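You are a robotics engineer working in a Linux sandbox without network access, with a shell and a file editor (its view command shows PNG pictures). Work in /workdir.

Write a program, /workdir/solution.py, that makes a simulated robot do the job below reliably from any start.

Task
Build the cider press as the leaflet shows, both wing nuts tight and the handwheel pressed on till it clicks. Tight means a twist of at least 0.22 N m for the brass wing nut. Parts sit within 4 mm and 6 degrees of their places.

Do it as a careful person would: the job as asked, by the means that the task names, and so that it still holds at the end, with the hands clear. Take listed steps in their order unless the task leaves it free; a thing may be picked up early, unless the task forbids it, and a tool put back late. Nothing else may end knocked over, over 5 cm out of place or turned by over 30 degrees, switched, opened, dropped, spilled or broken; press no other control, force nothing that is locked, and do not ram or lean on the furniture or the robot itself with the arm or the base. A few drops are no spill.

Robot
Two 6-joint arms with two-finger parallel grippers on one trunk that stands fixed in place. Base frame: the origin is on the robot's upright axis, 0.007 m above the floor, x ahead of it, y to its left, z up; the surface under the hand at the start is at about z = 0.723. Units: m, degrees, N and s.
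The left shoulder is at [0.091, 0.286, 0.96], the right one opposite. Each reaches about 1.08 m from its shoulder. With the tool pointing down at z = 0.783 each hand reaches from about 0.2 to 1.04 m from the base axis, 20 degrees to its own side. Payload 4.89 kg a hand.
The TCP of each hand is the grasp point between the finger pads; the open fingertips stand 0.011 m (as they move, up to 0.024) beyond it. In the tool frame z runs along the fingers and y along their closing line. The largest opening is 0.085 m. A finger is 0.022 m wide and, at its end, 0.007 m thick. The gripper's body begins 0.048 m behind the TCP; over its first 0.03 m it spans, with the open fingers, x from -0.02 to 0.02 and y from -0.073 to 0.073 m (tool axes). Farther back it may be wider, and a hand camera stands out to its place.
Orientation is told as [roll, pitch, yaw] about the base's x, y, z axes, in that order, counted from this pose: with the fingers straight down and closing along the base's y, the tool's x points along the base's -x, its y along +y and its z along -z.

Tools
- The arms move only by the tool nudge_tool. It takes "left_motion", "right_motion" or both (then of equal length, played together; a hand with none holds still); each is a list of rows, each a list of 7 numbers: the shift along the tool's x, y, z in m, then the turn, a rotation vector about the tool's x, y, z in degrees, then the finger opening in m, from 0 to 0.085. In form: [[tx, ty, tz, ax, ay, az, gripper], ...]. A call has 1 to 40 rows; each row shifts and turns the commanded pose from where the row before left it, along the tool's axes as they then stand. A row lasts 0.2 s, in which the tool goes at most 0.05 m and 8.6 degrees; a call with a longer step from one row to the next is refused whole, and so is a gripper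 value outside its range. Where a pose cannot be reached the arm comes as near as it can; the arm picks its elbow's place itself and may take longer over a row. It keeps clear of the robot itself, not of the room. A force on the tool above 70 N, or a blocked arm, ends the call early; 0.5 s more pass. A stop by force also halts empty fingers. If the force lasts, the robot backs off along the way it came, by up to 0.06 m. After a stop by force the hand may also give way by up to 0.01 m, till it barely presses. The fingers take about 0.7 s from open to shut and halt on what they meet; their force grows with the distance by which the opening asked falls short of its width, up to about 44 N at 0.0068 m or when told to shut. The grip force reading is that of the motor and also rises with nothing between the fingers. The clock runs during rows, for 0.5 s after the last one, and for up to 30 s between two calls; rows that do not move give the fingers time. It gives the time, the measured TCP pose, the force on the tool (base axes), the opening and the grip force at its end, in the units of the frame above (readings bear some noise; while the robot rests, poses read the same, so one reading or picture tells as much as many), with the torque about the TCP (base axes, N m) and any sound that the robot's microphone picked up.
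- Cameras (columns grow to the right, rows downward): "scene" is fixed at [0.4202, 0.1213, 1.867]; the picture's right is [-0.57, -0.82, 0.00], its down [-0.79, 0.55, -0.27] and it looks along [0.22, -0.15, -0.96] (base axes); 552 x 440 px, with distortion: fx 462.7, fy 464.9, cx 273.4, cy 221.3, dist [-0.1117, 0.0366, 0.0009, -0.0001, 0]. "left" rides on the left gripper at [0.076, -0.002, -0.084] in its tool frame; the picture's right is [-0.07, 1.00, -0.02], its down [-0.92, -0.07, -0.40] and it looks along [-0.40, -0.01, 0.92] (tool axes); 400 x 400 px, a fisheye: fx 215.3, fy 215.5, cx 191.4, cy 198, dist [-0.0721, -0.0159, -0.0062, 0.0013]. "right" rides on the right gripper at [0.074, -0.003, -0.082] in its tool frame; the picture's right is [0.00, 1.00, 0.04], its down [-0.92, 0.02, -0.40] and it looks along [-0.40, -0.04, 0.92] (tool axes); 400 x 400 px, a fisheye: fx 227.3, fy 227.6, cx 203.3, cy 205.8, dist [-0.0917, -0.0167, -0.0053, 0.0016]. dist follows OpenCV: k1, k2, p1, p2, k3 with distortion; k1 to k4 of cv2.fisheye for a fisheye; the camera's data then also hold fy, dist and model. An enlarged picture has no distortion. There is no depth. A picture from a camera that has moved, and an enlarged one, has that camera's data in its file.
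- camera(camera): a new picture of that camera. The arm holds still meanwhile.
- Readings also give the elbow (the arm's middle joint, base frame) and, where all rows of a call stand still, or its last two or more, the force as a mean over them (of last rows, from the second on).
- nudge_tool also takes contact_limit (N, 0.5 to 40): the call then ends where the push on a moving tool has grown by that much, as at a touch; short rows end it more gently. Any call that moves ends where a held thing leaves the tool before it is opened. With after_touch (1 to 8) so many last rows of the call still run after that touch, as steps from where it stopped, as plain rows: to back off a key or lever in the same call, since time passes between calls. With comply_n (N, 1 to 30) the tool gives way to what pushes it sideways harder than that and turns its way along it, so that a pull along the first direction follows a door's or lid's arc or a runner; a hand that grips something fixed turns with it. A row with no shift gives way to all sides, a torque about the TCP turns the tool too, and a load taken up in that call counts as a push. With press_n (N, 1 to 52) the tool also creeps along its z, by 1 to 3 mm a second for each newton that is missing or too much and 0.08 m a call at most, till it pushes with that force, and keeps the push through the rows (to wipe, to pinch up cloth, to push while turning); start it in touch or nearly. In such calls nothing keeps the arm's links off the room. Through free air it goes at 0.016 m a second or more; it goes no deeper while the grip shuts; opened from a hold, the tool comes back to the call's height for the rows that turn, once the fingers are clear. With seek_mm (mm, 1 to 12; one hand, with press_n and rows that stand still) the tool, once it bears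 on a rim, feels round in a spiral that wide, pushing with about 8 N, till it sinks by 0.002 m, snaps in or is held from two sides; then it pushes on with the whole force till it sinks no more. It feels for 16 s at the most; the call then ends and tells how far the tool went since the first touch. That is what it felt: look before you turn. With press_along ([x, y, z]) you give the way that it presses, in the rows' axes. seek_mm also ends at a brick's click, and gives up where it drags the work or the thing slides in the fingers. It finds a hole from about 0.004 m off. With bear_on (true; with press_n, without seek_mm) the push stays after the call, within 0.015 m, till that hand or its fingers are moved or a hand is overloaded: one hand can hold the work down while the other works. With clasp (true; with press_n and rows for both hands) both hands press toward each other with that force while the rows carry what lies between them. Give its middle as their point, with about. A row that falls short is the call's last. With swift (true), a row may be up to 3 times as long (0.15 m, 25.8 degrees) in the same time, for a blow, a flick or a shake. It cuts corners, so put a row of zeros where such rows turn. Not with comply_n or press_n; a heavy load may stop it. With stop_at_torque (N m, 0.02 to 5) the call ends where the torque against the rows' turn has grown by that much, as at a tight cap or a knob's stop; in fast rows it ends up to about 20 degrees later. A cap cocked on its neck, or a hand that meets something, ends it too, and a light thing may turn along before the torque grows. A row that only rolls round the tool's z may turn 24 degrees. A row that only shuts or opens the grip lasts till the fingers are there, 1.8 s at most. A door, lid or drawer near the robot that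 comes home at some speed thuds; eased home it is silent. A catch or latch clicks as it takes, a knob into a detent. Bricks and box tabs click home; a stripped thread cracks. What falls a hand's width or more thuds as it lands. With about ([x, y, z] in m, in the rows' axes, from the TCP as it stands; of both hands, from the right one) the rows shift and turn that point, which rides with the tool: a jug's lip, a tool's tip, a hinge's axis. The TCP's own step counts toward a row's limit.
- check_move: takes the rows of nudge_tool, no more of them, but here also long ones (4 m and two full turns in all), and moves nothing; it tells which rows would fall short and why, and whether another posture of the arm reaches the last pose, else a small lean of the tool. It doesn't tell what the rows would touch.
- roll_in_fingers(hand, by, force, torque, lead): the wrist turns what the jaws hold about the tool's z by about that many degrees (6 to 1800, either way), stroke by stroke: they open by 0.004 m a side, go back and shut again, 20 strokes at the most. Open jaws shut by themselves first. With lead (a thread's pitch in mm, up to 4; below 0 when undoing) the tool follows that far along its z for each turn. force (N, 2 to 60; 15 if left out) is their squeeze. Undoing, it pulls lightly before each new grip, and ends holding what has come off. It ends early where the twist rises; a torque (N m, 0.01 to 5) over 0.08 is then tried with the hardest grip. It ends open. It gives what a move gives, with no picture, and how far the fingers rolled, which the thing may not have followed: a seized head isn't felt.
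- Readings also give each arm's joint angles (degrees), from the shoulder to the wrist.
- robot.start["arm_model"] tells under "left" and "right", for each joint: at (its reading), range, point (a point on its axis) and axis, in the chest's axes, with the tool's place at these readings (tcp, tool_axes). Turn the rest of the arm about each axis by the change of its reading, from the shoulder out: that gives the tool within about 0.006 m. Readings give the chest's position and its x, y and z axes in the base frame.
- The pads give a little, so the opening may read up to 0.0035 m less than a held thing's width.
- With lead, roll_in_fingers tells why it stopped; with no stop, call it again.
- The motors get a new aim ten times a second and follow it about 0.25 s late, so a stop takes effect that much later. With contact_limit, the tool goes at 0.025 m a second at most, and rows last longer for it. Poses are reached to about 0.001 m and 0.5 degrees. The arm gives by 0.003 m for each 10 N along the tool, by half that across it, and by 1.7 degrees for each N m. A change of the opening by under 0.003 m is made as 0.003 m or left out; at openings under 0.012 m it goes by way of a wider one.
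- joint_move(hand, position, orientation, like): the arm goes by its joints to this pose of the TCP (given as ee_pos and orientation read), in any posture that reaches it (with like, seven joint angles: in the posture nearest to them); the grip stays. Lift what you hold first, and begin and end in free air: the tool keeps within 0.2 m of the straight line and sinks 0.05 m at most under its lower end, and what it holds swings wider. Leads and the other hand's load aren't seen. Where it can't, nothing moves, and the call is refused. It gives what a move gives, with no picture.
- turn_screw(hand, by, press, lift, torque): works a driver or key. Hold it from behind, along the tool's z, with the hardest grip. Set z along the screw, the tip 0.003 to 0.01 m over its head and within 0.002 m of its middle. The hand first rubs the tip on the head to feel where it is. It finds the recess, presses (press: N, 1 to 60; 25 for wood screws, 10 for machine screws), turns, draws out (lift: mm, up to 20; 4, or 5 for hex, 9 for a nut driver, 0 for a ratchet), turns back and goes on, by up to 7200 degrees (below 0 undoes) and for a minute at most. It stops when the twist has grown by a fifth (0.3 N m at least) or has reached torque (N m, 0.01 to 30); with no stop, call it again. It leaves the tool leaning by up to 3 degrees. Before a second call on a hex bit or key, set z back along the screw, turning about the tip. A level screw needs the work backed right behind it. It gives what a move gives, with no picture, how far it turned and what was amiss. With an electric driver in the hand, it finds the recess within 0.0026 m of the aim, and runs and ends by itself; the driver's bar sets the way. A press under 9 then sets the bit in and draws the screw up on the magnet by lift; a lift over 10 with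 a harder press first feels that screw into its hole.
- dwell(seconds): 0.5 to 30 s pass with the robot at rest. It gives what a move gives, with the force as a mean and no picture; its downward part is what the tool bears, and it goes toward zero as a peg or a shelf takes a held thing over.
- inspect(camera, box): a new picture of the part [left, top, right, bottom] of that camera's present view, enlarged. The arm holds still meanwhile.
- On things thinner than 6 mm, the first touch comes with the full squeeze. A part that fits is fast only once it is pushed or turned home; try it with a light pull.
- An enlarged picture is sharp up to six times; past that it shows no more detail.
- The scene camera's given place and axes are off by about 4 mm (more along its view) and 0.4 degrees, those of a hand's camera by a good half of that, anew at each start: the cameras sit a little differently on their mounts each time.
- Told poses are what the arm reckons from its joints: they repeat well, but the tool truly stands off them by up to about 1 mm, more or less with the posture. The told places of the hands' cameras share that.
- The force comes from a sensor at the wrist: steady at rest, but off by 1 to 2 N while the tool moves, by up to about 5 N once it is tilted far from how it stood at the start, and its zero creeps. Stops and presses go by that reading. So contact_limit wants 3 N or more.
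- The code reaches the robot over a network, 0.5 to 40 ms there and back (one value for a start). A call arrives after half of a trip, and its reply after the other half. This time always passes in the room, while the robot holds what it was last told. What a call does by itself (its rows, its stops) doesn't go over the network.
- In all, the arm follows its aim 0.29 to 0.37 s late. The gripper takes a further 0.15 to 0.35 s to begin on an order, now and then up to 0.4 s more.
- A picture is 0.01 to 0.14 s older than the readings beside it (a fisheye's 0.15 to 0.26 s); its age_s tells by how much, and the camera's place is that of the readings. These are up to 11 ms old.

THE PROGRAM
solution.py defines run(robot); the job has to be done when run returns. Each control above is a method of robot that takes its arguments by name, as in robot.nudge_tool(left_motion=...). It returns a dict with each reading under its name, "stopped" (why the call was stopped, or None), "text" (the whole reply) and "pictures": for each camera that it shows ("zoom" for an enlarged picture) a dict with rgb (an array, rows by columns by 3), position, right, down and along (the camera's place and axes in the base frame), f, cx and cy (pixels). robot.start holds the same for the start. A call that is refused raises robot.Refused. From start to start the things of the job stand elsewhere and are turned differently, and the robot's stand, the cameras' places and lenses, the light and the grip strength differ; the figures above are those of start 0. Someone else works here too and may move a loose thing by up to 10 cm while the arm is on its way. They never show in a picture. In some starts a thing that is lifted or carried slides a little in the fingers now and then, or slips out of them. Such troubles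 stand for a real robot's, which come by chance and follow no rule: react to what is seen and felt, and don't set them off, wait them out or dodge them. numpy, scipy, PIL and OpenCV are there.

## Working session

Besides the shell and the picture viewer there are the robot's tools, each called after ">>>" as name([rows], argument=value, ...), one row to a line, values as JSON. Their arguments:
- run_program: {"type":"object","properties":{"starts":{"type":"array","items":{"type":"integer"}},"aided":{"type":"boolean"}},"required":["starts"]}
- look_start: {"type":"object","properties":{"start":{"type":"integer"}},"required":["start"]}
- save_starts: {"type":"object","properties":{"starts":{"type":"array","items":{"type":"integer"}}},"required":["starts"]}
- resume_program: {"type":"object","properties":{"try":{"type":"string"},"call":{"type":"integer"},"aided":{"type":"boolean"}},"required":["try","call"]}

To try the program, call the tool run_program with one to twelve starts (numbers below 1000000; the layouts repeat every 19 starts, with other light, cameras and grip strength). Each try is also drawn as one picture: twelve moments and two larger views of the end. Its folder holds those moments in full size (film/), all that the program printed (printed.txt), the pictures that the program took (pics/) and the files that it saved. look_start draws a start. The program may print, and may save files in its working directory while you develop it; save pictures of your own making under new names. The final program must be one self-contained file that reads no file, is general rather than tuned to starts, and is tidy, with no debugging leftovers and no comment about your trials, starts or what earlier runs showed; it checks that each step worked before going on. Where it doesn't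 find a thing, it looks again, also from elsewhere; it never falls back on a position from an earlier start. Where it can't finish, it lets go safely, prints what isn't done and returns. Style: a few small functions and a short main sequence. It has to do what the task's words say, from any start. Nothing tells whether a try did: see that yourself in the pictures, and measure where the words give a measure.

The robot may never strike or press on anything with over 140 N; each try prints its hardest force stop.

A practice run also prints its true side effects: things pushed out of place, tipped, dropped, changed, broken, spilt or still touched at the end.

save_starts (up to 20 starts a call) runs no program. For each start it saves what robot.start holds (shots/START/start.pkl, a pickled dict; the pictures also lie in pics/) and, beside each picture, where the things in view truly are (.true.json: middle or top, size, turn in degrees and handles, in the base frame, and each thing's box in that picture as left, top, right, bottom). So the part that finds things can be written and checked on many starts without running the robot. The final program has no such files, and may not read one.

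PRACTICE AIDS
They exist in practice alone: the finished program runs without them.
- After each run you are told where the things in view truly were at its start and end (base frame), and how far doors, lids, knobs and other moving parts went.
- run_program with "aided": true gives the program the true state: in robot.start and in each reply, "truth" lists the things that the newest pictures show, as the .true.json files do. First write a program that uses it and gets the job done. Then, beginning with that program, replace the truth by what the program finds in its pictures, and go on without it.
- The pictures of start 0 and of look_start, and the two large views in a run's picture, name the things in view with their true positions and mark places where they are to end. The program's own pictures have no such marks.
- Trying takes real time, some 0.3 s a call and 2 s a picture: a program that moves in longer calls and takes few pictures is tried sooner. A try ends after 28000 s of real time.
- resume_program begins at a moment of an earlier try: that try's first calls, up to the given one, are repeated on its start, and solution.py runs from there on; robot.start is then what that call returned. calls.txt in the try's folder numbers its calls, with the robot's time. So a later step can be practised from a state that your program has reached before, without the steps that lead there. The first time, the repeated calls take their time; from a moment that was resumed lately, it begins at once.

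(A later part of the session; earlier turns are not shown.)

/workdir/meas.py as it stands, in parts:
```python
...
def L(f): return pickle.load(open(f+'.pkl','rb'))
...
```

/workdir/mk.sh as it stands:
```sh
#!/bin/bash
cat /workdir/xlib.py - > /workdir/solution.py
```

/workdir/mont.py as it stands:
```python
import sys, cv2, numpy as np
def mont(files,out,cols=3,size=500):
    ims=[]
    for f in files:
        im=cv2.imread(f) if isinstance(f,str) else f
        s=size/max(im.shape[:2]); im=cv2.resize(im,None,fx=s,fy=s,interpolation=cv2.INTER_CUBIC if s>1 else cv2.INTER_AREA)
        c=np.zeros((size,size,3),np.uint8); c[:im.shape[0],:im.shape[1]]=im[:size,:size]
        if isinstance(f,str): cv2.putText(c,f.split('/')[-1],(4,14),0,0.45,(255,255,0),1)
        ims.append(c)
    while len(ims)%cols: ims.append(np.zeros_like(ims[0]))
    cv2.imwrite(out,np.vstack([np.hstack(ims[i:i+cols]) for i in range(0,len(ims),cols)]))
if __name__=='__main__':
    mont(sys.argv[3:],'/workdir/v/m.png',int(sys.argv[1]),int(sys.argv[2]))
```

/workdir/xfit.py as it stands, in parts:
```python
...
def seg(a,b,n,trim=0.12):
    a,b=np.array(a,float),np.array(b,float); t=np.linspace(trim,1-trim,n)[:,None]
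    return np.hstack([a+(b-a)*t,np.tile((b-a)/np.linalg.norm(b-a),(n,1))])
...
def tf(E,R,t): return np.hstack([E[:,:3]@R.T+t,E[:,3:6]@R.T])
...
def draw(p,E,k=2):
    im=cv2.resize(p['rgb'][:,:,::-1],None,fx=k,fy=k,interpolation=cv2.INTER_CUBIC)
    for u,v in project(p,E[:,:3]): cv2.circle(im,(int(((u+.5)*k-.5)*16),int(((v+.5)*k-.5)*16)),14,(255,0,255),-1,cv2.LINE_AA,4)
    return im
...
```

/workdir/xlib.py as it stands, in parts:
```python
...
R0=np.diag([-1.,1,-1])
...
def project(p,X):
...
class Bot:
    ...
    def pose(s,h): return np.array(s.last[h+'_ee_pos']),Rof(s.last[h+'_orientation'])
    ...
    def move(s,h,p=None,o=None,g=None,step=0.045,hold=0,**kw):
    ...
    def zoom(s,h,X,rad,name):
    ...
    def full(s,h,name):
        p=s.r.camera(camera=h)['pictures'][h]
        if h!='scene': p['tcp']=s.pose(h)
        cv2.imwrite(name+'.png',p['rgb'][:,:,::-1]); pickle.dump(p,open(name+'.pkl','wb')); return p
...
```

View /workdir/v/m.png

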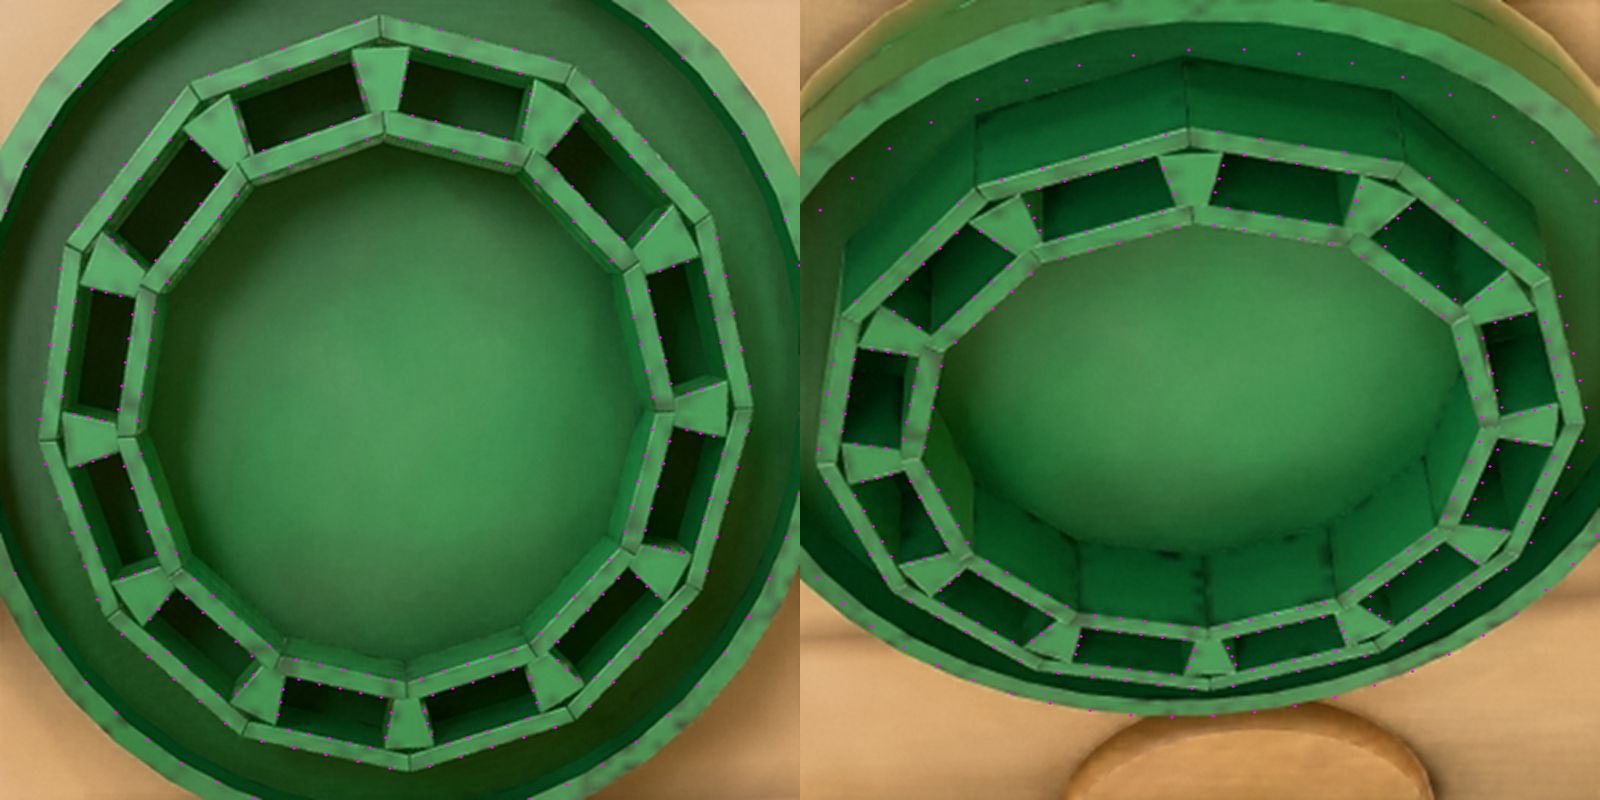

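```bash
cd /workdir; cat > t2.py <<'EOF'
from xfit import *
import json
xs=np.arange(.5,1.15,.003); ys=np.arange(-.6,.75,.003); X,Y=np.meshgrid(xs,ys,indexing='ij')
out={}
for s in range(19):
    d=pickle.load(open(f'shots/{s}/start.pkl','rb')); th=json.load(open(f'shots/{s}/pics/000_scene.true.json'))['things']
    th=sum([json.load(open(f'shots/{s}/pics/000_{c}.true.json'))['things'] for c in ('scene','left','right')],[])
    th=list({(t['name'],tuple(t['centre'])):t for t in th}.values())
    z=[t for t in th if t['name']=='oak stave'][0]['foot_top_z'][0]; r=[]
    for c,p in d['pictures'].items():
        uv=project(p,np.stack([X.ravel(),Y.ravel(),X.ravel()*0+z+.028],1)).astype(np.float32).reshape(*X.shape,2)
        o=cv2.remap(p['rgb'],uv[...,0],uv[...,1],cv2.INTER_LINEAR).astype(np.float32)
        g=((o[...,1]-np.maximum(o[...,0],o[...,2]))/(o[...,1]+10)>.12).astype(np.float32)
        k=np.hypot(*np.mgrid[-32:33,-32:33])*.003; K=(k<.08)/(k<.08).sum()-.3*((k>.085)&(k<.096))/((k>.085)&(k<.096)).sum()
        sc=cv2.filter2D(g,-1,K); i=np.unravel_index(sc.argmax(),sc.shape); r.append((round(float(sc.max()),2),round(X[i],3),round(Y[i],3),c))
    b=max(r); bm=[t for t in th if t['name']=='screw beam'][0]['centre']
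    D=lambda p,sg: round(float(np.hypot(p[0]-.06,p[1]-sg*.42)),3)
    st=np.array([t['centre'][:2] for t in th if t['name']=='oak stave']); dd=np.linalg.norm(st[:,None]-st,axis=2)+np.eye(12)
    rel=st-b[1:3]
    print(s,[q[0] for q in r],float(b[1]),float(b[2]),'L',D(b[1:3],1),'R',D(b[1:3],-1),'beam',D(bm,1),D(bm,-1),'min stave gap',dd.min().round(3),'rel x',rel[:,0].min().round(2),rel[:,0].max().round(2),'|y|',abs(rel[:,1]).min().round(2),abs(rel[:,1]).max().round(2))
    out[s]=dict(base=[b[1],b[2],z],things=th)
pickle.dump(out,open('truth.pkl','wb'))
EOF
python3 t2.py
```

```text
0 [0.93, 0.85, 0.78] 0.737 -0.018 L 0.806 R 0.787 beam 0.938 0.929 min stave gap 0.038 rel x -0.1 -0.02 |y| 0.19 0.34
1 [0.94, 0.62, 0.81] 0.779 0.18 L 0.758 R 0.936 beam 0.907 1.074 min stave gap 0.032 rel x -0.07 -0.01 |y| 0.17 0.33
2 [0.94, 0.74, 0.4] 0.809 0.075 L 0.825 R 0.898 beam 0.974 1.021 min stave gap 0.029 rel x -0.09 0.0 |y| 0.18 0.33
3 [0.85, 0.94, 0.84] 0.746 0.075 L 0.768 R 0.846 beam 0.91 0.981 min stave gap 0.023 rel x -0.11 0.02 |y| 0.18 0.32
4 [0.94, 0.66, 0.87] 0.806 0.033 L 0.84 R 0.873 beam 0.964 0.988 min stave gap 0.035 rel x -0.12 0.01 |y| 0.17 0.32
5 [0.94, 0.55, 0.5] 0.764 0.153 L 0.753 R 0.908 beam 0.886 1.041 min stave gap 0.037 rel x -0.08 0.0 |y| 0.19 0.35
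6 [0.9, 0.88, 0.9] 0.77 -0.042 L 0.847 R 0.804 beam 0.979 0.952 min stave gap 0.039 rel x -0.11 -0.0 |y| 0.17 0.33
7 [0.94, 0.75, 0.89] 0.845 0.063 L 0.862 R 0.922 beam 1.031 1.055 min stave gap 0.034 rel x -0.1 0.03 |y| 0.16 0.33
8 [0.44, 0.81, 0.69] 0.8 0.078 L 0.815 R 0.892 beam 0.972 1.024 min stave gap 0.037 rel x -0.06 0.0 |y| 0.16 0.35
9 [0.83, 0.89, 0.8] 0.767 0.069 L 0.789 R 0.86 beam 0.94 0.99 min stave gap 0.032 rel x -0.09 0.05 |y| 0.18 0.32
10 [0.88, 0.94, 0.85] 0.767 -0.063 L 0.856 R 0.792 beam 0.977 0.931 min stave gap 0.033 rel x -0.11 0.02 |y| 0.18 0.32
11 [0.94, 0.92, 0.73] 0.737 0.135 L 0.735 R 0.875 beam 0.85 0.972 min stave gap 0.045 rel x -0.1 -0.01 |y| 0.17 0.34
12 [0.94, 0.91, 0.9] 0.758 -0.03 L 0.83 R 0.8 beam 0.979 0.939 min stave gap 0.044 rel x -0.12 0.0 |y| 0.19 0.33
13 [0.95, 0.94, 0.82] 0.737 0.123 L 0.739 R 0.868 beam 0.869 0.986 min stave gap 0.026 rel x -0.11 -0.0 |y| 0.19 0.33
14 [0.93, 0.6, 0.29] 0.839 0.168 L 0.819 R 0.976 beam 0.958 1.116 min stave gap 0.038 rel x -0.12 0.02 |y| 0.18 0.34
15 [0.93, 0.77, 0.89] 0.746 0.135 L 0.743 R 0.882 beam 0.892 1.006 min stave gap 0.035 rel x -0.09 -0.01 |y| 0.19 0.34
16 [0.93, 0.8, 0.9] 0.818 0.219 L 0.784 R 0.991 beam 0.937 1.125 min stave gap 0.032 rel x -0.1 -0.01 |y| 0.17 0.32
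17 [0.93, 0.82, 0.86] 0.752 0.126 L 0.752 R 0.881 beam 0.884 1.01 min stave gap 0.038 rel x -0.08 0.02 |y| 0.18 0.31
18 [0.31, 0.78, 0.88] 0.821 -0.03 L 0.884 R 0.855 beam 1.024 1.01 min stave gap 0.042 rel x -0.09 0.02 |y| 0.18 0.31
```

```bash
cd /workdir
./mk.sh <<'EOF'
def find_base(st):
    xs=np.arange(.5,1.15,.003); ys=np.arange(-.6,.75,.003); X,Y=np.meshgrid(xs,ys,indexing='ij'); r=[]
    for c,p in st['pictures'].items():
        uv=project(p,np.stack([X.ravel(),Y.ravel(),X.ravel()*0+.77],1)).astype(np.float32).reshape(*X.shape,2)
        o=cv2.remap(p['rgb'],uv[...,0],uv[...,1],cv2.INTER_LINEAR).astype(np.float32)
        g=((o[...,1]-np.maximum(o[...,0],o[...,2]))/(o[...,1]+10)>.12).astype(np.float32)
        k=np.hypot(*np.mgrid[-32:33,-32:33])*.003; K=(k<.08)/(k<.08).sum()-.3*((k>.085)&(k<.096))/((k>.085)&(k<.096)).sum()
        sc=cv2.filter2D(g,-1,K); i=np.unravel_index(sc.argmax(),sc.shape); r.append((sc.max(),X[i],Y[i]))
    return np.array([*max(r)[1:],.775])
def reach(h,p,R):
    sg=1 if h=='left' else -1; W=p-.242*R[:,2]-[.06,.42*sg,.96]
    a=np.arctan2(W[1],W[0])+sg*np.arcsin(.134/np.hypot(*W[:2])); n=np.array([-np.sin(a),np.cos(a),0])
    u=np.cross(R[:,2],n); u/=np.linalg.norm(u); V=W-.1*u
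    return np.linalg.norm(V-n*(V@n))
def aim(b,h,X,dist,spin,fw,side):
    sg=1 if h=='left' else -1; az=np.degrees(np.arctan2(X[1]-.42*sg,X[0]-.06))
    for f in range(fw,60,3):
        R=(Rot.from_euler('z',az,degrees=True)*Rot.from_rotvec([side,-f,0],degrees=True)*Rot.from_euler('z',spin,degrees=True)*Rot.from_euler('y',12,degrees=True)).as_matrix()@R0
        d=R@[-np.sin(np.radians(12)),0,np.cos(np.radians(12))]; p=X-d*dist-R@b.mount[h][0]
        if reach(h,p,R)<.8: break
    b.move(h,p,R,hold=2); return f
def run(robot):
    b=Bot(robot); B=find_base(robot.start); pickle.dump(B,open('B.pkl','wb'))
    for h,sg in (('right',-1),('left',1)): b.move(h,[0.55,sg*0.45,1.1],[0,0,0])
    for h,sg in (('right',-1),('left',1)):
        for i,(dist,spin,fw,side) in enumerate(((.36,0,0,0),(.36,-110,0,0),(.40,0,15,28),(.36,110,0,0),(.40,0,15,-28),(.42,0,38,0))):
            f=aim(b,h,B,dist,spin,fw,side); b.zoom(h,B,0.075,f'{h}_b{i}')
            if i in(0,5):
                p,R=b.pose(h); b.zoom(h,p+R@[0,0,.005],0.05,f'{h}_f{i}')
        b.move(h,[0.55,sg*0.45,1.1],[0,0,0])
    h='left'; P=lambda r:print(r['t'],r['left_ee_pos'],r['left_orientation'])
    P(b.last)
    for rows in ([[0]*6+[.085]],[[0]*6+[.085]],[[0,0,.04,0,0,0,.085]]*2,[[0]*6+[.085]],[[0,0,-.04,0,0,0,.085]]*2,[[0]*6+[.085]]*5,[[.0003,0,0,0,0,0,.085]],[[.0003,0,0,0,0,0,.085]],[[.0003,0,0,0,0,0,.085]],[[-.0009,0,0,0,0,0,.085]],[[0,.0005,0,0,0,0.2,.085]],[[0,-.0005,0,0,0,-0.2,.085]]):
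        P(robot.nudge_tool(left_motion=rows))
EOF
```

```text
(no output)
```

>>> run_program(starts=[0,2,7,16])

```text
start 0: the program ran to its end; ended at 61 s after 44 calls; force stops 0; side effects: none; picture: runs/005_start0/film.png
truly, at the start (base frame, m): drain plate middle [0.847, 0.181, 0.748], turned -119.0 degrees; black foot hoop middle [0.875, 0.337, 0.751], turned -79.0 degrees; steel top hoop middle [0.831, -0.451, 0.742], turned -153.0 degrees; screw beam middle [0.894, -0.01, 0.78], turned -84.0 degrees; oak stave middle [0.672, 0.188, 0.786], turned 89.0 degrees; oak stave middle [0.673, 0.24, 0.786], turned 88.0 degrees; oak stave middle [0.657, 0.307, 0.786], turned -87.0 degrees; oak stave middle [0.71, 0.194, 0.786], turned -107.0 degrees; oak stave middle [0.713, 0.252, 0.786], turned 76.0 degrees; oak stave middle [0.717, 0.319, 0.786], turned 82.0 degrees; oak stave middle [0.637, -0.205, 0.786], turned 93.0 degrees; oak stave middle [0.641, -0.273, 0.786], turned 92.0 degrees; oak stave middle [0.659, -0.329, 0.786], turned 89.0 degrees; oak stave middle [0.719, -0.228, 0.786], turned 90.0 degrees; oak stave middle [0.718, -0.272, 0.786], turned 85.0 degrees; oak stave middle [0.717, -0.34, 0.786], turned 92.0 degrees
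truly, at the end (base frame, m): drain plate middle [0.847, 0.181, 0.748], turned -119.0 degrees; black foot hoop middle [0.875, 0.337, 0.751], turned -79.0 degrees; steel top hoop middle [0.831, -0.451, 0.742], turned -153.0 degrees; screw beam middle [0.894, -0.01, 0.78], turned -84.0 degrees; oak stave middle [0.672, 0.188, 0.786], turned 89.0 degrees; oak stave middle [0.673, 0.24, 0.786], turned 88.0 degrees; oak stave middle [0.657, 0.307, 0.786], turned -87.0 degrees; oak stave middle [0.71, 0.194, 0.786], turned -107.0 degrees; oak stave middle [0.713, 0.252, 0.786], turned 76.0 degrees; oak stave middle [0.717, 0.319, 0.786], turned 82.0 degrees; oak stave middle [0.637, -0.205, 0.786], turned 93.0 degrees; oak stave middle [0.641, -0.273, 0.786], turned 92.0 degrees; oak stave middle [0.659, -0.329, 0.786], turned 89.0 degrees; oak stave middle [0.719, -0.228, 0.786], turned 90.0 degrees; oak stave middle [0.718, -0.272, 0.786], turned 85.0 degrees; oak stave middle [0.717, -0.34, 0.786], turned 92.0 degrees
50.2 [0.5499, 0.4499, 1.0998] [-0.1, -0.2, 0.0]
51.0 [0.5504, 0.4501, 1.0996] [0.1, -0.1, -0.1]
51.9 [0.5504, 0.4501, 1.0996] [0.1, -0.1, -0.1]
52.9 [0.5508, 0.4501, 1.02] [0.1, 0.0, -0.1]
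53.7 [0.5509, 0.4502, 1.0196] [0.1, -0.1, -0.1]
54.7 [0.5509, 0.4502, 1.0995] [0.1, -0.2, -0.1]
56.3 [0.5507, 0.4501, 1.0998] [0.1, -0.1, -0.1]
57.1 [0.5507, 0.4501, 1.0998] [0.1, -0.1, -0.1]
57.9 [0.5507, 0.4501, 1.0998] [0.1, -0.1, -0.1]
58.7 [0.55, 0.4508, 1.1] [0.1, -0.1, -0.1]
59.5 [0.5508, 0.4501, 1.1001] [0.1, -0.1, -0.1]
60.3 [0.5513, 0.451, 1.0999] [0.1, -0.1, -0.1]
61.1 [0.5507, 0.45, 1.0999] [0.1, -0.1, -0.1]

start 2: the program ran to its end; ended at 65 s after 44 calls; force stops 0; side effects: none; picture: runs/005_start2/film.png
truly, at the start (base frame, m): drain plate middle [0.953, 0.299, 0.76], turned -19.0 degrees; black foot hoop middle [0.975, 0.492, 0.761], turned -54.0 degrees; steel top hoop middle [0.947, -0.233, 0.755], turned 35.0 degrees; screw beam middle [0.963, 0.056, 0.791], turned 49.0 degrees; oak stave middle [0.761, 0.263, 0.797], turned -93.0 degrees; oak stave middle [0.743, 0.326, 0.797], turned -107.0 degrees; oak stave middle [0.77, 0.386, 0.797], turned -92.0 degrees; oak stave middle [0.801, 0.255, 0.797], turned 85.0 degrees; oak stave middle [0.799, 0.326, 0.797], turned 84.0 degrees; oak stave middle [0.811, 0.393, 0.797], turned 84.0 degrees; oak stave middle [0.731, -0.134, 0.797], turned 86.0 degrees; oak stave middle [0.728, -0.175, 0.797], turned -97.0 degrees; oak stave middle [0.718, -0.257, 0.797], turned 99.0 degrees; oak stave middle [0.788, -0.123, 0.797], turned 86.0 degrees; oak stave middle [0.757, -0.171, 0.797], turned 96.0 degrees; oak stave middle [0.779, -0.235, 0.797], turned 86.0 degrees
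truly, at the end (base frame, m): drain plate middle [0.953, 0.299, 0.76], turned -19.0 degrees; black foot hoop middle [0.975, 0.492, 0.761], turned -54.0 degrees; steel top hoop middle [0.947, -0.233, 0.755], turned 35.0 degrees; screw beam middle [0.963, 0.056, 0.791], turned 49.0 degrees; oak stave middle [0.761, 0.263, 0.797], turned -93.0 degrees; oak stave middle [0.743, 0.326, 0.797], turned -107.0 degrees; oak stave middle [0.77, 0.386, 0.797], turned -92.0 degrees; oak stave middle [0.801, 0.255, 0.797], turned 85.0 degrees; oak stave middle [0.799, 0.326, 0.797], turned 84.0 degrees; oak stave middle [0.811, 0.393, 0.797], turned 84.0 degrees; oak stave middle [0.731, -0.134, 0.797], turned 86.0 degrees; oak stave middle [0.728, -0.175, 0.797], turned -97.0 degrees; oak stave middle [0.718, -0.257, 0.797], turned 99.0 degrees; oak stave middle [0.788, -0.123, 0.797], turned 86.0 degrees; oak stave middle [0.757, -0.171, 0.797], turned 96.0 degrees; oak stave middle [0.779, -0.235, 0.797], turned 86.0 degrees
52.9 [0.5499, 0.4496, 1.1009] [-0.4, 0.0, -0.1]
53.7 [0.5496, 0.4502, 1.1006] [-0.2, 0.1, -0.1]
54.6 [0.5496, 0.4501, 1.1005] [-0.2, 0.1, -0.2]
55.7 [0.5503, 0.4501, 1.0212] [-0.2, 0.2, -0.1]
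56.6 [0.5503, 0.4501, 1.0213] [-0.2, 0.1, -0.1]
57.7 [0.55, 0.4501, 1.1005] [-0.2, 0.1, -0.1]
59.4 [0.5501, 0.4501, 1.1005] [-0.2, 0.1, -0.1]
60.3 [0.5501, 0.4501, 1.1005] [-0.2, 0.1, -0.1]
61.2 [0.5501, 0.4501, 1.1005] [-0.2, 0.1, -0.1]
62.0 [0.5489, 0.4503, 1.1007] [-0.2, 0.1, -0.2]
62.9 [0.5498, 0.4509, 1.1006] [-0.2, 0.1, -0.2]
63.8 [0.5497, 0.4509, 1.1007] [-0.2, 0.1, -0.2]
64.7 [0.5497, 0.4509, 1.1007] [-0.2, 0.1, -0.1]

start 7: the program ran to its end; ended at 55 s after 44 calls; force stops 0; side effects: none; picture: runs/005_start7/film.png
truly, at the start (base frame, m): drain plate middle [0.975, 0.255, 0.764], turned -168.0 degrees; black foot hoop middle [1.002, 0.408, 0.767], turned -110.0 degrees; steel top hoop middle [0.941, -0.298, 0.759], turned -64.0 degrees; screw beam middle [1.014, 0.03, 0.794], turned -77.0 degrees; oak stave middle [0.811, 0.268, 0.8], turned 86.0 degrees; oak stave middle [0.815, 0.316, 0.8], turned 81.0 degrees; oak stave middle [0.804, 0.364, 0.8], turned 85.0 degrees; oak stave middle [0.858, 0.226, 0.8], turned 70.0 degrees; oak stave middle [0.871, 0.311, 0.8], turned -94.0 degrees; oak stave middle [0.87, 0.395, 0.8], turned 82.0 degrees; oak stave middle [0.756, -0.102, 0.8], turned 83.0 degrees; oak stave middle [0.766, -0.178, 0.8], turned 84.0 degrees; oak stave middle [0.741, -0.232, 0.8], turned 73.0 degrees; oak stave middle [0.825, -0.149, 0.8], turned 85.0 degrees; oak stave middle [0.822, -0.183, 0.8], turned 84.0 degrees; oak stave middle [0.79, -0.237, 0.8], turned 97.0 degrees
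truly, at the end (base frame, m): drain plate middle [0.975, 0.255, 0.764], turned -168.0 degrees; black foot hoop middle [1.002, 0.408, 0.767], turned -110.0 degrees; steel top hoop middle [0.941, -0.298, 0.759], turned -64.0 degrees; screw beam middle [1.014, 0.03, 0.794], turned -77.0 degrees; oak stave middle [0.811, 0.268, 0.8], turned 86.0 degrees; oak stave middle [0.815, 0.316, 0.8], turned 81.0 degrees; oak stave middle [0.804, 0.364, 0.8], turned 85.0 degrees; oak stave middle [0.858, 0.226, 0.8], turned 70.0 degrees; oak stave middle [0.871, 0.311, 0.8], turned -94.0 degrees; oak stave middle [0.87, 0.395, 0.8], turned 82.0 degrees; oak stave middle [0.756, -0.102, 0.8], turned 83.0 degrees; oak stave middle [0.766, -0.178, 0.8], turned 84.0 degrees; oak stave middle [0.741, -0.232, 0.8], turned 73.0 degrees; oak stave middle [0.825, -0.149, 0.8], turned 85.0 degrees; oak stave middle [0.822, -0.183, 0.8], turned 84.0 degrees; oak stave middle [0.79, -0.237, 0.8], turned 97.0 degrees
44.3 [0.4997, 0.1292, 1.214] [22.6, 9.2, 40.5]
45.1 [0.4998, 0.129, 1.214] [22.7, 9.2, 40.4]
45.9 [0.4998, 0.1289, 1.214] [22.7, 9.2, 40.4]
46.9 [0.4697, 0.1451, 1.1412] [22.9, 9.4, 40.5]
47.7 [0.4701, 0.145, 1.1408] [22.8, 9.3, 40.4]
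48.7 [0.4994, 0.1288, 1.214] [22.7, 9.2, 40.4]
50.3 [0.4996, 0.129, 1.2138] [22.8, 9.3, 40.4]
51.1 [0.4996, 0.129, 1.2138] [22.8, 9.3, 40.4]
51.9 [0.4996, 0.129, 1.2138] [22.8, 9.3, 40.4]
52.7 [0.4996, 0.129, 1.2138] [22.8, 9.3, 40.4]
53.5 [0.4996, 0.129, 1.2138] [22.8, 9.3, 40.4]
54.3 [0.4996, 0.129, 1.2138] [22.8, 9.3, 40.4]
55.1 [0.4996, 0.129, 1.2138] [22.8, 9.3, 40.4]

start 16: the program ran to its end; ended at 66 s after 44 calls; force stops 0; side effects: none; picture: runs/005_start16/film.png
truly, at the start (base frame, m): drain plate middle [0.885, 0.411, 0.76], turned -72.0 degrees; black foot hoop middle [0.918, 0.611, 0.763], turned -40.0 degrees; steel top hoop middle [0.988, -0.159, 0.755], turned -70.0 degrees; screw beam middle [0.978, 0.231, 0.791], turned -93.0 degrees; oak stave middle [0.727, 0.386, 0.796], turned -74.0 degrees; oak stave middle [0.718, 0.464, 0.796], turned 87.0 degrees; oak stave middle [0.731, 0.521, 0.796], turned 95.0 degrees; oak stave middle [0.778, 0.431, 0.796], turned 94.0 degrees; oak stave middle [0.808, 0.466, 0.796], turned -83.0 degrees; oak stave middle [0.767, 0.537, 0.796], turned 100.0 degrees; oak stave middle [0.751, 0.038, 0.796], turned 108.0 degrees; oak stave middle [0.759, -0.042, 0.796], turned -71.0 degrees; oak stave middle [0.78, -0.078, 0.796], turned 95.0 degrees; oak stave middle [0.808, 0.019, 0.796], turned 97.0 degrees; oak stave middle [0.807, -0.016, 0.796], turned 108.0 degrees; oak stave middle [0.811, -0.086, 0.796], turned 101.0 degrees
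truly, at the end (base frame, m): drain plate middle [0.885, 0.411, 0.76], turned -72.0 degrees; black foot hoop middle [0.918, 0.611, 0.763], turned -40.0 degrees; steel top hoop middle [0.988, -0.159, 0.755], turned -70.0 degrees; screw beam middle [0.978, 0.231, 0.791], turned -93.0 degrees; oak stave middle [0.727, 0.386, 0.796], turned -74.0 degrees; oak stave middle [0.718, 0.464, 0.796], turned 87.0 degrees; oak stave middle [0.731, 0.521, 0.796], turned 95.0 degrees; oak stave middle [0.778, 0.431, 0.796], turned 94.0 degrees; oak stave middle [0.808, 0.466, 0.796], turned -83.0 degrees; oak stave middle [0.767, 0.537, 0.796], turned 100.0 degrees; oak stave middle [0.751, 0.038, 0.796], turned 108.0 degrees; oak stave middle [0.759, -0.042, 0.796], turned -71.0 degrees; oak stave middle [0.78, -0.078, 0.796], turned 95.0 degrees; oak stave middle [0.808, 0.019, 0.796], turned 97.0 degrees; oak stave middle [0.807, -0.016, 0.796], turned 108.0 degrees; oak stave middle [0.811, -0.086, 0.796], turned 101.0 degrees
53.4 [0.5493, 0.4504, 1.1007] [-0.2, -0.4, -0.1]
54.3 [0.5494, 0.4505, 1.1007] [-0.1, -0.2, -0.1]
55.2 [0.5494, 0.4505, 1.1007] [-0.1, -0.2, -0.1]
56.3 [0.5495, 0.4504, 1.0206] [-0.1, -0.2, -0.1]
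57.2 [0.5495, 0.4504, 1.0206] [-0.1, -0.2, -0.1]
58.3 [0.5498, 0.4505, 1.1008] [-0.1, -0.3, -0.1]
60.0 [0.5499, 0.4505, 1.1008] [-0.1, -0.2, -0.1]
61.0 [0.5499, 0.4505, 1.1008] [-0.1, -0.2, -0.1]
61.9 [0.5499, 0.4505, 1.1008] [-0.1, -0.2, -0.1]
62.8 [0.5488, 0.45, 1.1008] [-0.1, -0.2, -0.1]
63.7 [0.5498, 0.4505, 1.1007] [-0.1, -0.2, -0.1]
64.6 [0.5498, 0.4505, 1.1007] [-0.1, -0.2, -0.1]
65.5 [0.5498, 0.4505, 1.1007] [-0.1, -0.2, -0.1]
```

```bash
cd /workdir; cat runs/005_start7/calls.txt | sed -n 17,33p | tr '\n' ';'; cat > t3.py <<'EOF'
from xfit import *
def fingers(w=.0851,tip=.011,hw=.011,th=.0075):
    o=[]
    for s in (1,-1):
        y=s*w/2
        o+=[seg([-hw,y,tip-.03],[-hw,y,tip-.005],10,0),seg([-.006,y,tip],[.006,y,tip],6,0),seg([hw,y,tip-.03],[hw,y,tip-.005],10,0),seg([hw,y+s*th,tip-.03],[hw,y+s*th,tip-.005],10,0),seg([hw,y,tip-.0375],[hw,y+s*th,tip-.0375],4,0)]
    return np.vstack(o)
if __name__=='__main__':
    ims=[]
    for s,h,i in ((0,'right',0),(2,'left',0),(16,'right',5)):
        p=L(f'runs/005_start{s}/{h}_f{i}'); t,R=p['tcp']; print(p['f'])
        p['rgb']=(255*(p['rgb']/255)**.7).astype(np.uint8)
        ims.append(draw(p,tf(fingers(),R,t),3)[300:1000])
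    cv2.imwrite('v/m.png',np.vstack(ims[:2]))
EOF
python3 t3.py
```

```text
17 26.8 s nudge_tool;18 30.0 s nudge_tool;19 30.0 s inspect;20 30.1 s inspect;21 33.9 s nudge_tool;22 33.9 s inspect;23 37.9 s nudge_tool;24 38.0 s inspect;25 39.9 s nudge_tool;26 39.9 s inspect;27 40.9 s nudge_tool;28 40.9 s inspect;29 41.8 s nudge_tool;30 41.8 s inspect;31 41.8 s inspect;32 44.3 s nudge_tool;33 45.1 s nudge_tool;278.3
245.2
322.7
```

View /workdir/v/m.png

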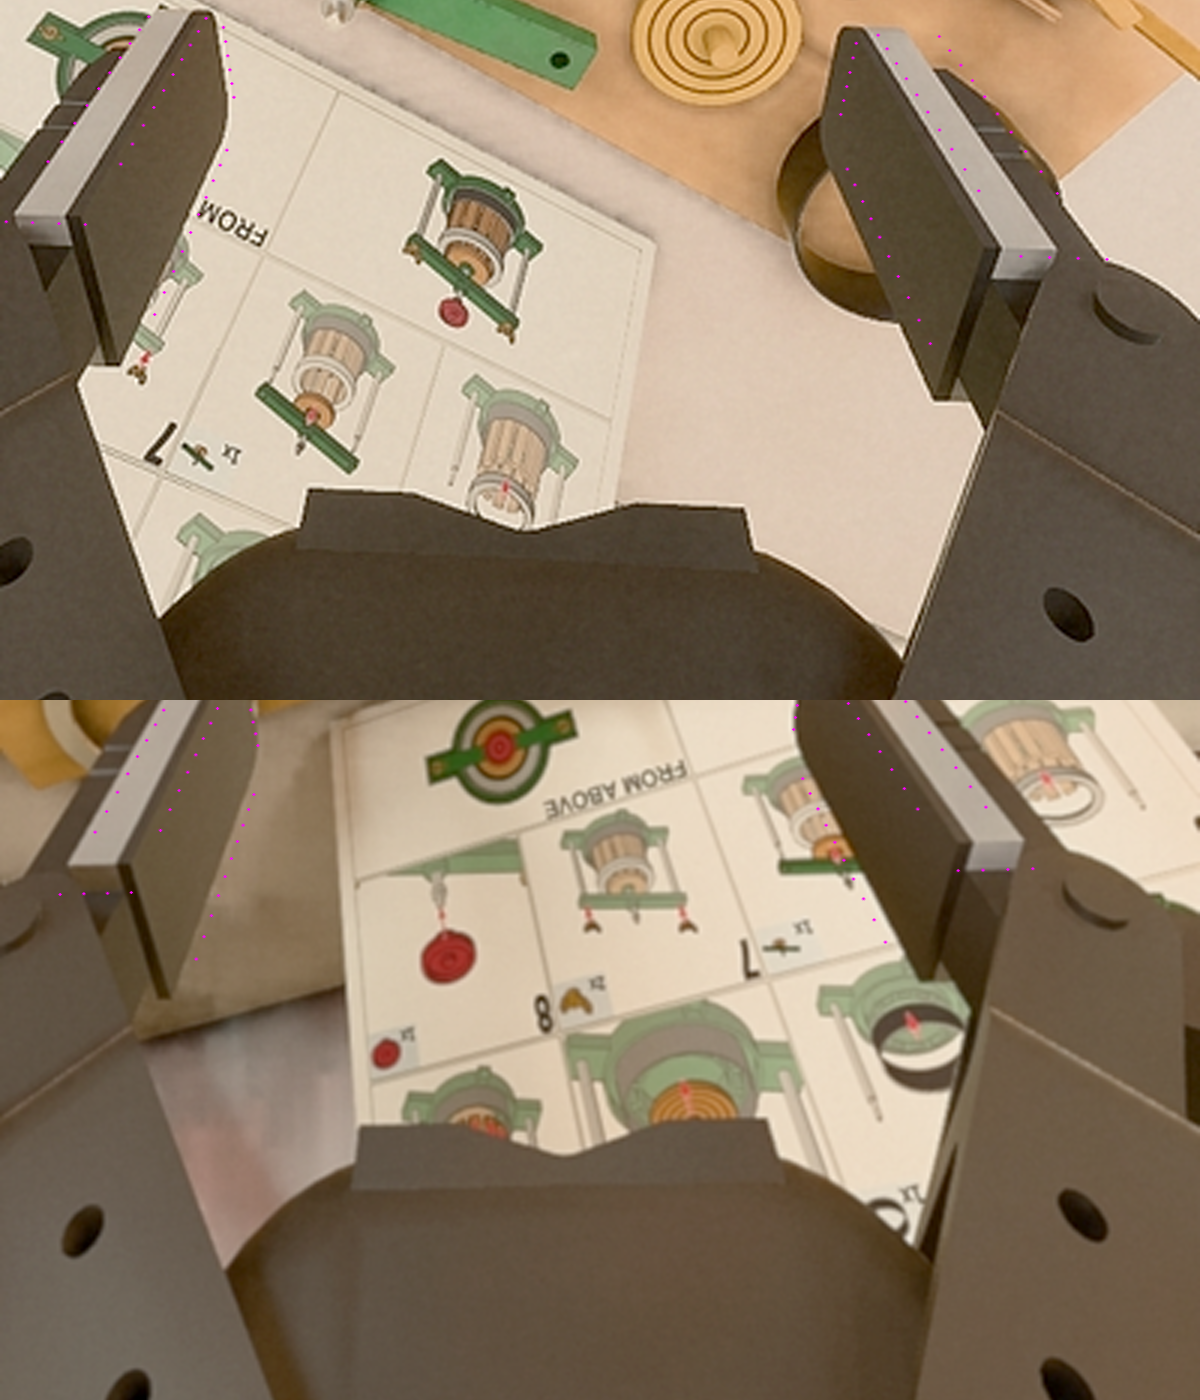

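```bash
cd /workdir; mkdir -p src; cat > src/10_geometry.py <<'EOF'
"""Builds the cider press of the leaflet. Lengths are in mm, angles in degrees, poses are 4 x 4 matrices."""
from itertools import product

import cv2
import numpy as np
from numpy.linalg import inv, norm
from scipy.optimize import linear_sum_assignment
from scipy.spatial.transform import Rotation


# ---------------------------------------------------------------- geometry

X, Y, Z = np.eye(3)


def unit(v):
    return v / (norm(v, axis=-1, keepdims=True) + 1e-12)


def shift(v):
    pose = np.eye(4)
    pose[:3, 3] = v
    return pose


def turn(rotation_vector):
    pose = np.eye(4)
    pose[:3, :3] = cv2.Rodrigues(np.radians(np.asarray(rotation_vector, float)))[0]
    return pose


def twist(v):
    """The pose of a shift (first three numbers) and a rotation vector (last three)."""
    return shift(v[:3]) @ turn(v[3:6])


def untwist(pose):
    return np.r_[pose[:3, 3], Rotation.from_matrix(pose[:3, :3]).as_rotvec(degrees=True)]


def frame(origin, z, x):
    """The pose with this z axis whose x axis is as near to x as can be."""
    pose = shift(origin)
    y = unit(np.cross(z, x))
    pose[:3, :3] = np.c_[np.cross(y, unit(z)), y, unit(z)]
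    return pose


def apply(pose, points):
    return np.asarray(points, float) @ pose[:3, :3].T + pose[:3, 3]


def polar(degrees):
    a = np.radians(degrees)
    return np.stack([np.cos(a), np.sin(a), 0 * a], -1)


def heading(v):
    return np.degrees(np.arctan2(v[1], v[0]))


def angle(a, b):
    return np.degrees(np.arccos(np.clip(unit(a) @ unit(b), -1, 1)))


EOF
cat > src/20_vision.py <<'EOF'
# ---------------------------------------------------------------- pictures
# An outline is an array with one row for each point on an edge: the point, the edge's direction, and
# 1 where the left side of the edge is known to be the brighter one (else 0).

def line(a, b, count, bright_left=0):
    a, b = np.asarray(a, float), np.asarray(b, float)
    along = (np.arange(count)[:, None] + 1) / (count + 1)
    return np.c_[a + along * (b - a), np.tile(unit(b - a), (count, 1)), np.full(count, bright_left)]


def circle(radius, z, count, bright_inside=0, start=0, span=360):
    a = start + (np.arange(count) + 0.5) * span / count
    way = -1 if bright_inside < 0 else 1
    return np.c_[radius * polar(a) + z * Z, way * polar(a + 90), np.full(count, abs(bright_inside))]


def moved(pose, outline):
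    return np.c_[apply(pose, outline[:, :3]), outline[:, 3:6] @ pose[:3, :3].T, outline[:, 6]]


def scaled(scale, outline):
    return outline * [scale, scale, scale, 1, 1, 1, 1]


class View:
    """A picture with its camera; fix corrects the told pose of the camera."""

    def __init__(self, picture, fix=np.eye(4)):
        self.lens = picture
        self.pose = frame(1000 * np.array(picture["position"]), picture["along"], picture["right"]) @ fix
        self.eye = self.pose[:3, 3]
        self.rgb = cv2.GaussianBlur(np.asarray(picture["rgb"], np.float32), (0, 0), 0.8)
        self.clear = np.ones(self.rgb.shape[:2], np.float32)

    def project(self, points):
        return project(self.lens, self.pose, points)

    def sample(self, image, pixels):
        return cv2.remap(image, pixels.astype(np.float32), None, cv2.INTER_LINEAR)

    def match(self, outline, reach):
        """For each point, the best edge within reach (mm): its pixel, normal and contrast, and if it is in sight."""
        pixels = self.project(outline[:, :3])
        along = unit(self.project(outline[:, :3] + 0.1 * outline[:, 3:6]) - pixels)
        left = along[:, ::-1] * [1, -1]
        reach = np.maximum(reach * self.lens["f"] / norm(outline[:, :3] - self.eye, axis=1), 1.5)[:, None]
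        steps = np.arange(-np.ceil(reach.max()) - 1, np.ceil(reach.max()) + 1.1, 0.5)
        across = pixels[:, None] + steps[:, None] * left[:, None]
        profile = sum(self.sample(self.rgb, across + k * along[:, None]) for k in (-3, -1, 1, 3)) / 4
        slope, steps = profile[:, 2:] - profile[:, :-2], steps[2:-2]
        slope = norm(slope, axis=2) * np.where((outline[:, 6:] > 0) & (slope.sum(2) < 0), 0, 1)
        before, peak, after = slope[:, :-2], slope[:, 1:-1], slope[:, 2:]
        contrast = peak * (peak >= before) * (peak >= after) * (abs(steps) <= reach)
        contrast = contrast / (norm(profile[:, 2:-2], axis=2) + 30)
        best = np.arange(len(pixels)), np.argmax(np.sqrt(contrast) * np.exp(-0.5 * (steps / reach) ** 2), 1)
        fine = 0.25 * (before - after)[best] / np.minimum((before - 2 * peak + after)[best], -1e-6)
        offset = steps[best[1]] + np.clip(fine, -0.25, 0.25)
        in_sight = self.sample(self.clear, across).min(1) > 0.99
        return pixels + offset[:, None] * left, left, contrast[best] * in_sight, in_sight


def project(lens, pose, points):
    x, y, z = np.moveaxis((points - pose[:3, 3]) @ pose[:3, :3], -1, 0)
    if lens.get("model") == "fisheye":
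        off_axis = np.arctan2(np.hypot(x, y), z)
        gain = off_axis * np.polyval([*lens["dist"][::-1], 1], off_axis ** 2) / (np.hypot(x, y) + 1e-9)
        x, y = x * gain, y * gain
    else:
        x, y = x / np.maximum(z, 1), y / np.maximum(z, 1)
        if lens.get("model") == "radial":
            k1, k2, p1, p2, k3 = lens["dist"]
            r2 = np.minimum(x * x + y * y, 1.5)
            gain = np.polyval([k3, k2, k1, 1], r2) + 2 * (p1 * y + p2 * x)
            x, y = x * gain + p2 * r2, y * gain + p1 * r2
    return np.stack([lens["f"] * x + lens["cx"], lens.get("fy", lens["f"]) * y + lens["cy"]], -1)


def fit(views, outline_of, spread, reaches, start=None):
    """Finds the numbers x (near zero, within about spread) that lay outline_of(x, view) on the pictures' edges.

    Returns x and, for each view, the share of the outline in sight that lies on an edge."""
    spread = np.asarray(spread, float)
    free = np.flatnonzero(spread)
    x = np.zeros(len(spread)) if start is None else np.array(start, float)
    for reach in reaches:
        slopes, misses, trust = [], [], []
        for view in views:
            outline = outline_of(x, view)
            found, normal, contrast, _ = view.match(outline, reach)
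            normal = normal * norm(outline[:, :3] - view.eye, axis=1)[:, None] / view.lens["f"]
            here = view.project(outline[:, :3])
            nearby = [view.project(outline_of(x + 0.001 * step, view)[:, :3]) for step in np.diag(spread)[free]]
            slopes.append(((np.array(nearby) - here) * normal).sum(2).T / 0.001)
            misses.append(((found - here) * normal).sum(1))
            trust.append(np.clip(contrast / 0.03, 0, 1) ** 2)
        slopes, misses, trust = np.vstack(slopes), np.concatenate(misses), np.concatenate(trust)
        step = np.zeros(len(free))
        for tolerance in reach * np.array([1, 0.5, 0.3, 0.2, 0.2]):
            weight = trust / (1 + ((misses - slopes @ step) / tolerance) ** 2) ** 2 / (0.3 + tolerance) ** 2
            weighted = slopes.T * weight
            step = np.linalg.solve(weighted @ slopes + np.eye(len(free)), weighted @ misses - x[free] / spread[free])
        x[free] += step * spread[free]
    return x, [support(view, outline_of(x, view)) for view in views]


def support(view, outline):
    found, _, contrast, in_sight = view.match(outline, 1.0)
    pixel = norm(outline[:, :3] - view.eye, axis=1) / view.lens["f"]
    near = norm(found - view.project(outline[:, :3]), axis=1) * pixel < np.maximum(0.5, 0.8 * pixel)
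    return (near * np.clip(contrast / 0.01 - 0.8, 0, 1)).sum() / max(in_sight.sum(), 0.3 * len(outline))


EOF
cat > dev.py <<'EOF'
import glob, pickle, sys
for _f in sorted(glob.glob('/workdir/src/[0-8]*.py')): exec(compile(open(_f).read(),_f,'exec'))
np.set_printoptions(precision=2,suppress=True,linewidth=170)
def L(f): return pickle.load(open(f if f.endswith('.pkl') else f+'.pkl','rb'))
def draw(v,outlines,k=2,gamma=1,cols=((255,0,255),(255,255,0),(0,255,0),(0,0,255))):
    im=cv2.resize((255*(np.asarray(v.lens['rgb'])/255)**gamma).astype(np.uint8)[:,:,::-1],None,fx=k,fy=k,interpolation=cv2.INTER_CUBIC)
    if isinstance(outlines,np.ndarray): outlines=[outlines]
    for i,E in enumerate(outlines):
        for u,w in np.clip(v.project(E[:,:3]),-5000,5000): cv2.circle(im,(int(((u+.5)*k-.5)*16),int(((w+.5)*k-.5)*16)),16,cols[i%len(cols)],-1,cv2.LINE_AA,4)
    return im
from mont import mont
EOF
cat > t4.py <<'EOF'
from dev import *
import time
def ring(sh):
    ai,pi_,po,ao,w,ri,hr=sh; k=np.tan(np.radians(15))
    one=np.vstack([line([ao,-ao*k,0],[ao,ao*k,0],4,1),line([ai,ai*k,0],[ai,-ai*k,0],4,1),line([pi_,-w,0],[pi_,w,0],4,1),line([po,w,0],[po,-w,0],4,1),line([pi_,w,0],[po,w,0],2,1),line([po,-w,0],[pi_,-w,0],2,1)])
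    return np.vstack([moved(turn(Z*(15+30*i)),one) for i in range(12)]+[circle(ri,hr,48,-1)])
def fingers(sh):
    yi,yo,rear,tip,yr=sh; o=[]
    E=[((11,yi,-24),(11,yi,7),10),((11,yo,2),(11,yo,-24),10),((9,yo,rear),(9,yi,rear),5),((-7,yr,tip),(7,yr,tip),6),((-11,yr,-22),(-11,yr,7),8)]
    for a,b,n in E:
        o+=[line(b,a,n,1),line(np.array(a)*[1,-1,1],np.array(b)*[1,-1,1],n,1)] if a[0]>0 else [line(a,b,n,1),line(np.array(b)*[1,-1,1],np.array(a)*[1,-1,1],n,1)]
    return np.vstack(o)
sh0=np.array([46.39,50.18,60.47,63.87,10.85,77.08,-2.44]); f0=np.array([43.9,48.8,-26.3,11,42.5])
for s,h in product((0,2,7,16),('right','left')):
    d=f'runs/005_start{s}/'; B=L(d+'B')*1000
    if (s,h)==(7,'left'): continue
    vs=[View(L(d+f'{h}_b{i}')) for i in range(6)]; fv=View(L(d+f'{h}_f0')); t,R=fv.lens['tcp']; tool=np.eye(4); tool[:3,:3]=R; tool[:3,3]=t*1000
    E0=ring(sh0)
    best=max((fit(vs[:1],lambda x,v:moved(shift(B)@twist(x),E0),[30,30,30,0,0,30],(4,3,1.5),start=[a,b,0,0,0,c]) for a,b,c in product((-10,-5,0,5,10),(-10,-5,0,5,10),(-10,0,10))),key=lambda r:r[1][0])
    T=shift(B)@twist(best[0]); ray=T[:3,3]-vs[0].eye
    sc=max(np.arange(.92,1.08,.005),key=lambda k:sum(fit([v],lambda x,v:moved(shift(ray*(k-1)+x)@T,scaled(k,E0)),[1,1,1],(2.5,1))[1][0] for v in vs[2::2]))
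    T=shift(ray*(sc-1))@T
    def model(x,v):
        fix=v.pose@inv(twist(x[:6]))@inv(v.pose)
        if v is fv: return moved(fix@tool@twist(x[43:49]),fingers(f0+x[20:25]))
        i=vs.index(v)
        return moved(fix@shift(x[25+3*i:28+3*i])@T@twist(x[6:12]),scaled(sc+x[12],ring(sh0+x[13:20]) if x[13:20].any() else E0))
    x,q=fit([fv],model,[3]*3+[0]*46,(6,4,2,1))
    x,q=fit(vs+[fv],model,[2.5]*3+[.25]*3+[10,10,10,0,0,5,.03]+[0]*36,(4,3,2),x)
    x,q=fit(vs+[fv],model,[2.5]*3+[.25]*3+[10,10,10,0,0,5,.03]+[.3,.3,.3,.3,.3,.3,1]+[.3,.3,.5,0,0]+[.25]*18+[.1]*3+[.05]*3,(1.5,1,.7),x)
    print(s,h,'mount',x[:6],'base',untwist(T@twist(x[6:12]))[[0,1,2,5]],np.array(q)); print('    ring',(sh0+x[13:20])*(sc+x[12]),'fing',f0+x[20:25],'nuis',np.abs(x[25:43]).max().round(2))
cv2.imwrite('v/m.png',draw(fv,model(x,fv),3,.7)[250:800])
EOF
time python3 t4.py
```

```text
0 right mount [ 2.04 -1.1  -0.4   0.   -0.1   0.04] base [734.15 -13.71 772.16  -1.47] [0.86 0.96 0.83 0.96 0.85 0.88 0.81]
    ring [47.12 50.91 61.43 64.86 11.04 78.73 -2.22] fing [ 43.93  48.93 -26.09  11.    42.5 ] nuis 0.7
0 left mount [-1.03  1.38  3.29  0.21 -0.17 -0.12] base [734.75 -14.98 771.25  -1.25] [0.88 0.97 0.88 0.95 0.83 0.9  0.95]
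    ring [47.61 51.44 62.07 65.5  11.16 79.46 -1.94] fing [ 43.94  48.96 -26.2   11.    42.5 ] nuis 0.52
2 right mount [ 0.43  1.13  6.42  0.05  0.11 -0.02] base [811.88  67.85 784.08  -4.37] [0.84 0.96 0.83 0.96 0.88 0.9  0.92]
    ring [45.42 49.18 59.24 62.63 10.62 75.91 -2.09] fing [ 43.92  48.91 -26.3   11.    42.5 ] nuis 0.28
2 left mount [-0.12  2.73  1.93  0.14  0.12 -0.05] base [811.63  67.46 783.4   -4.41] [0.84 0.94 0.85 0.95 0.79 0.88 0.84]
    ring [45.24 49.02 59.01 62.42 10.55 75.6  -1.63] fing [ 43.86  48.99 -26.27  11.    42.5 ] nuis 0.23
7 right mount [1.33 0.28 2.88 0.19 0.01 0.06] base [855.19  63.42 787.76  -5.43] [0.86 0.93 0.79 0.92 0.89 0.89 0.95]
    ring [45.47 49.28 59.26 62.72 10.58 75.82 -2.28] fing [ 43.85  48.99 -26.37  11.    42.5 ] nuis 0.67
16 right mount [ 0.7  -1.95 -0.26 -0.09  0.22 -0.07] base [820.93 227.13 784.23   4.62] [0.85 0.83 0.72 0.88 0.87 0.87 0.86]
    ring [44.78 48.65 58.38 61.91 10.4  74.56 -2.49] fing [ 43.74  48.88 -26.31  11.    42.5 ] nuis 0.34
16 left mount [-0.82  2.04  1.48 -0.1  -0.08 -0.05] base [820.23 226.5  783.69   4.74] [0.9  0.98 0.86 0.97 0.82 0.89 0.82]
    ring [44.78 48.44 58.37 61.69 10.45 74.87 -2.19] fing [ 43.86  48.94 -26.33  11.    42.5 ] nuis 0.2
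real	0m9.526s
user	0m11.518s
sys	0m0.147s
```

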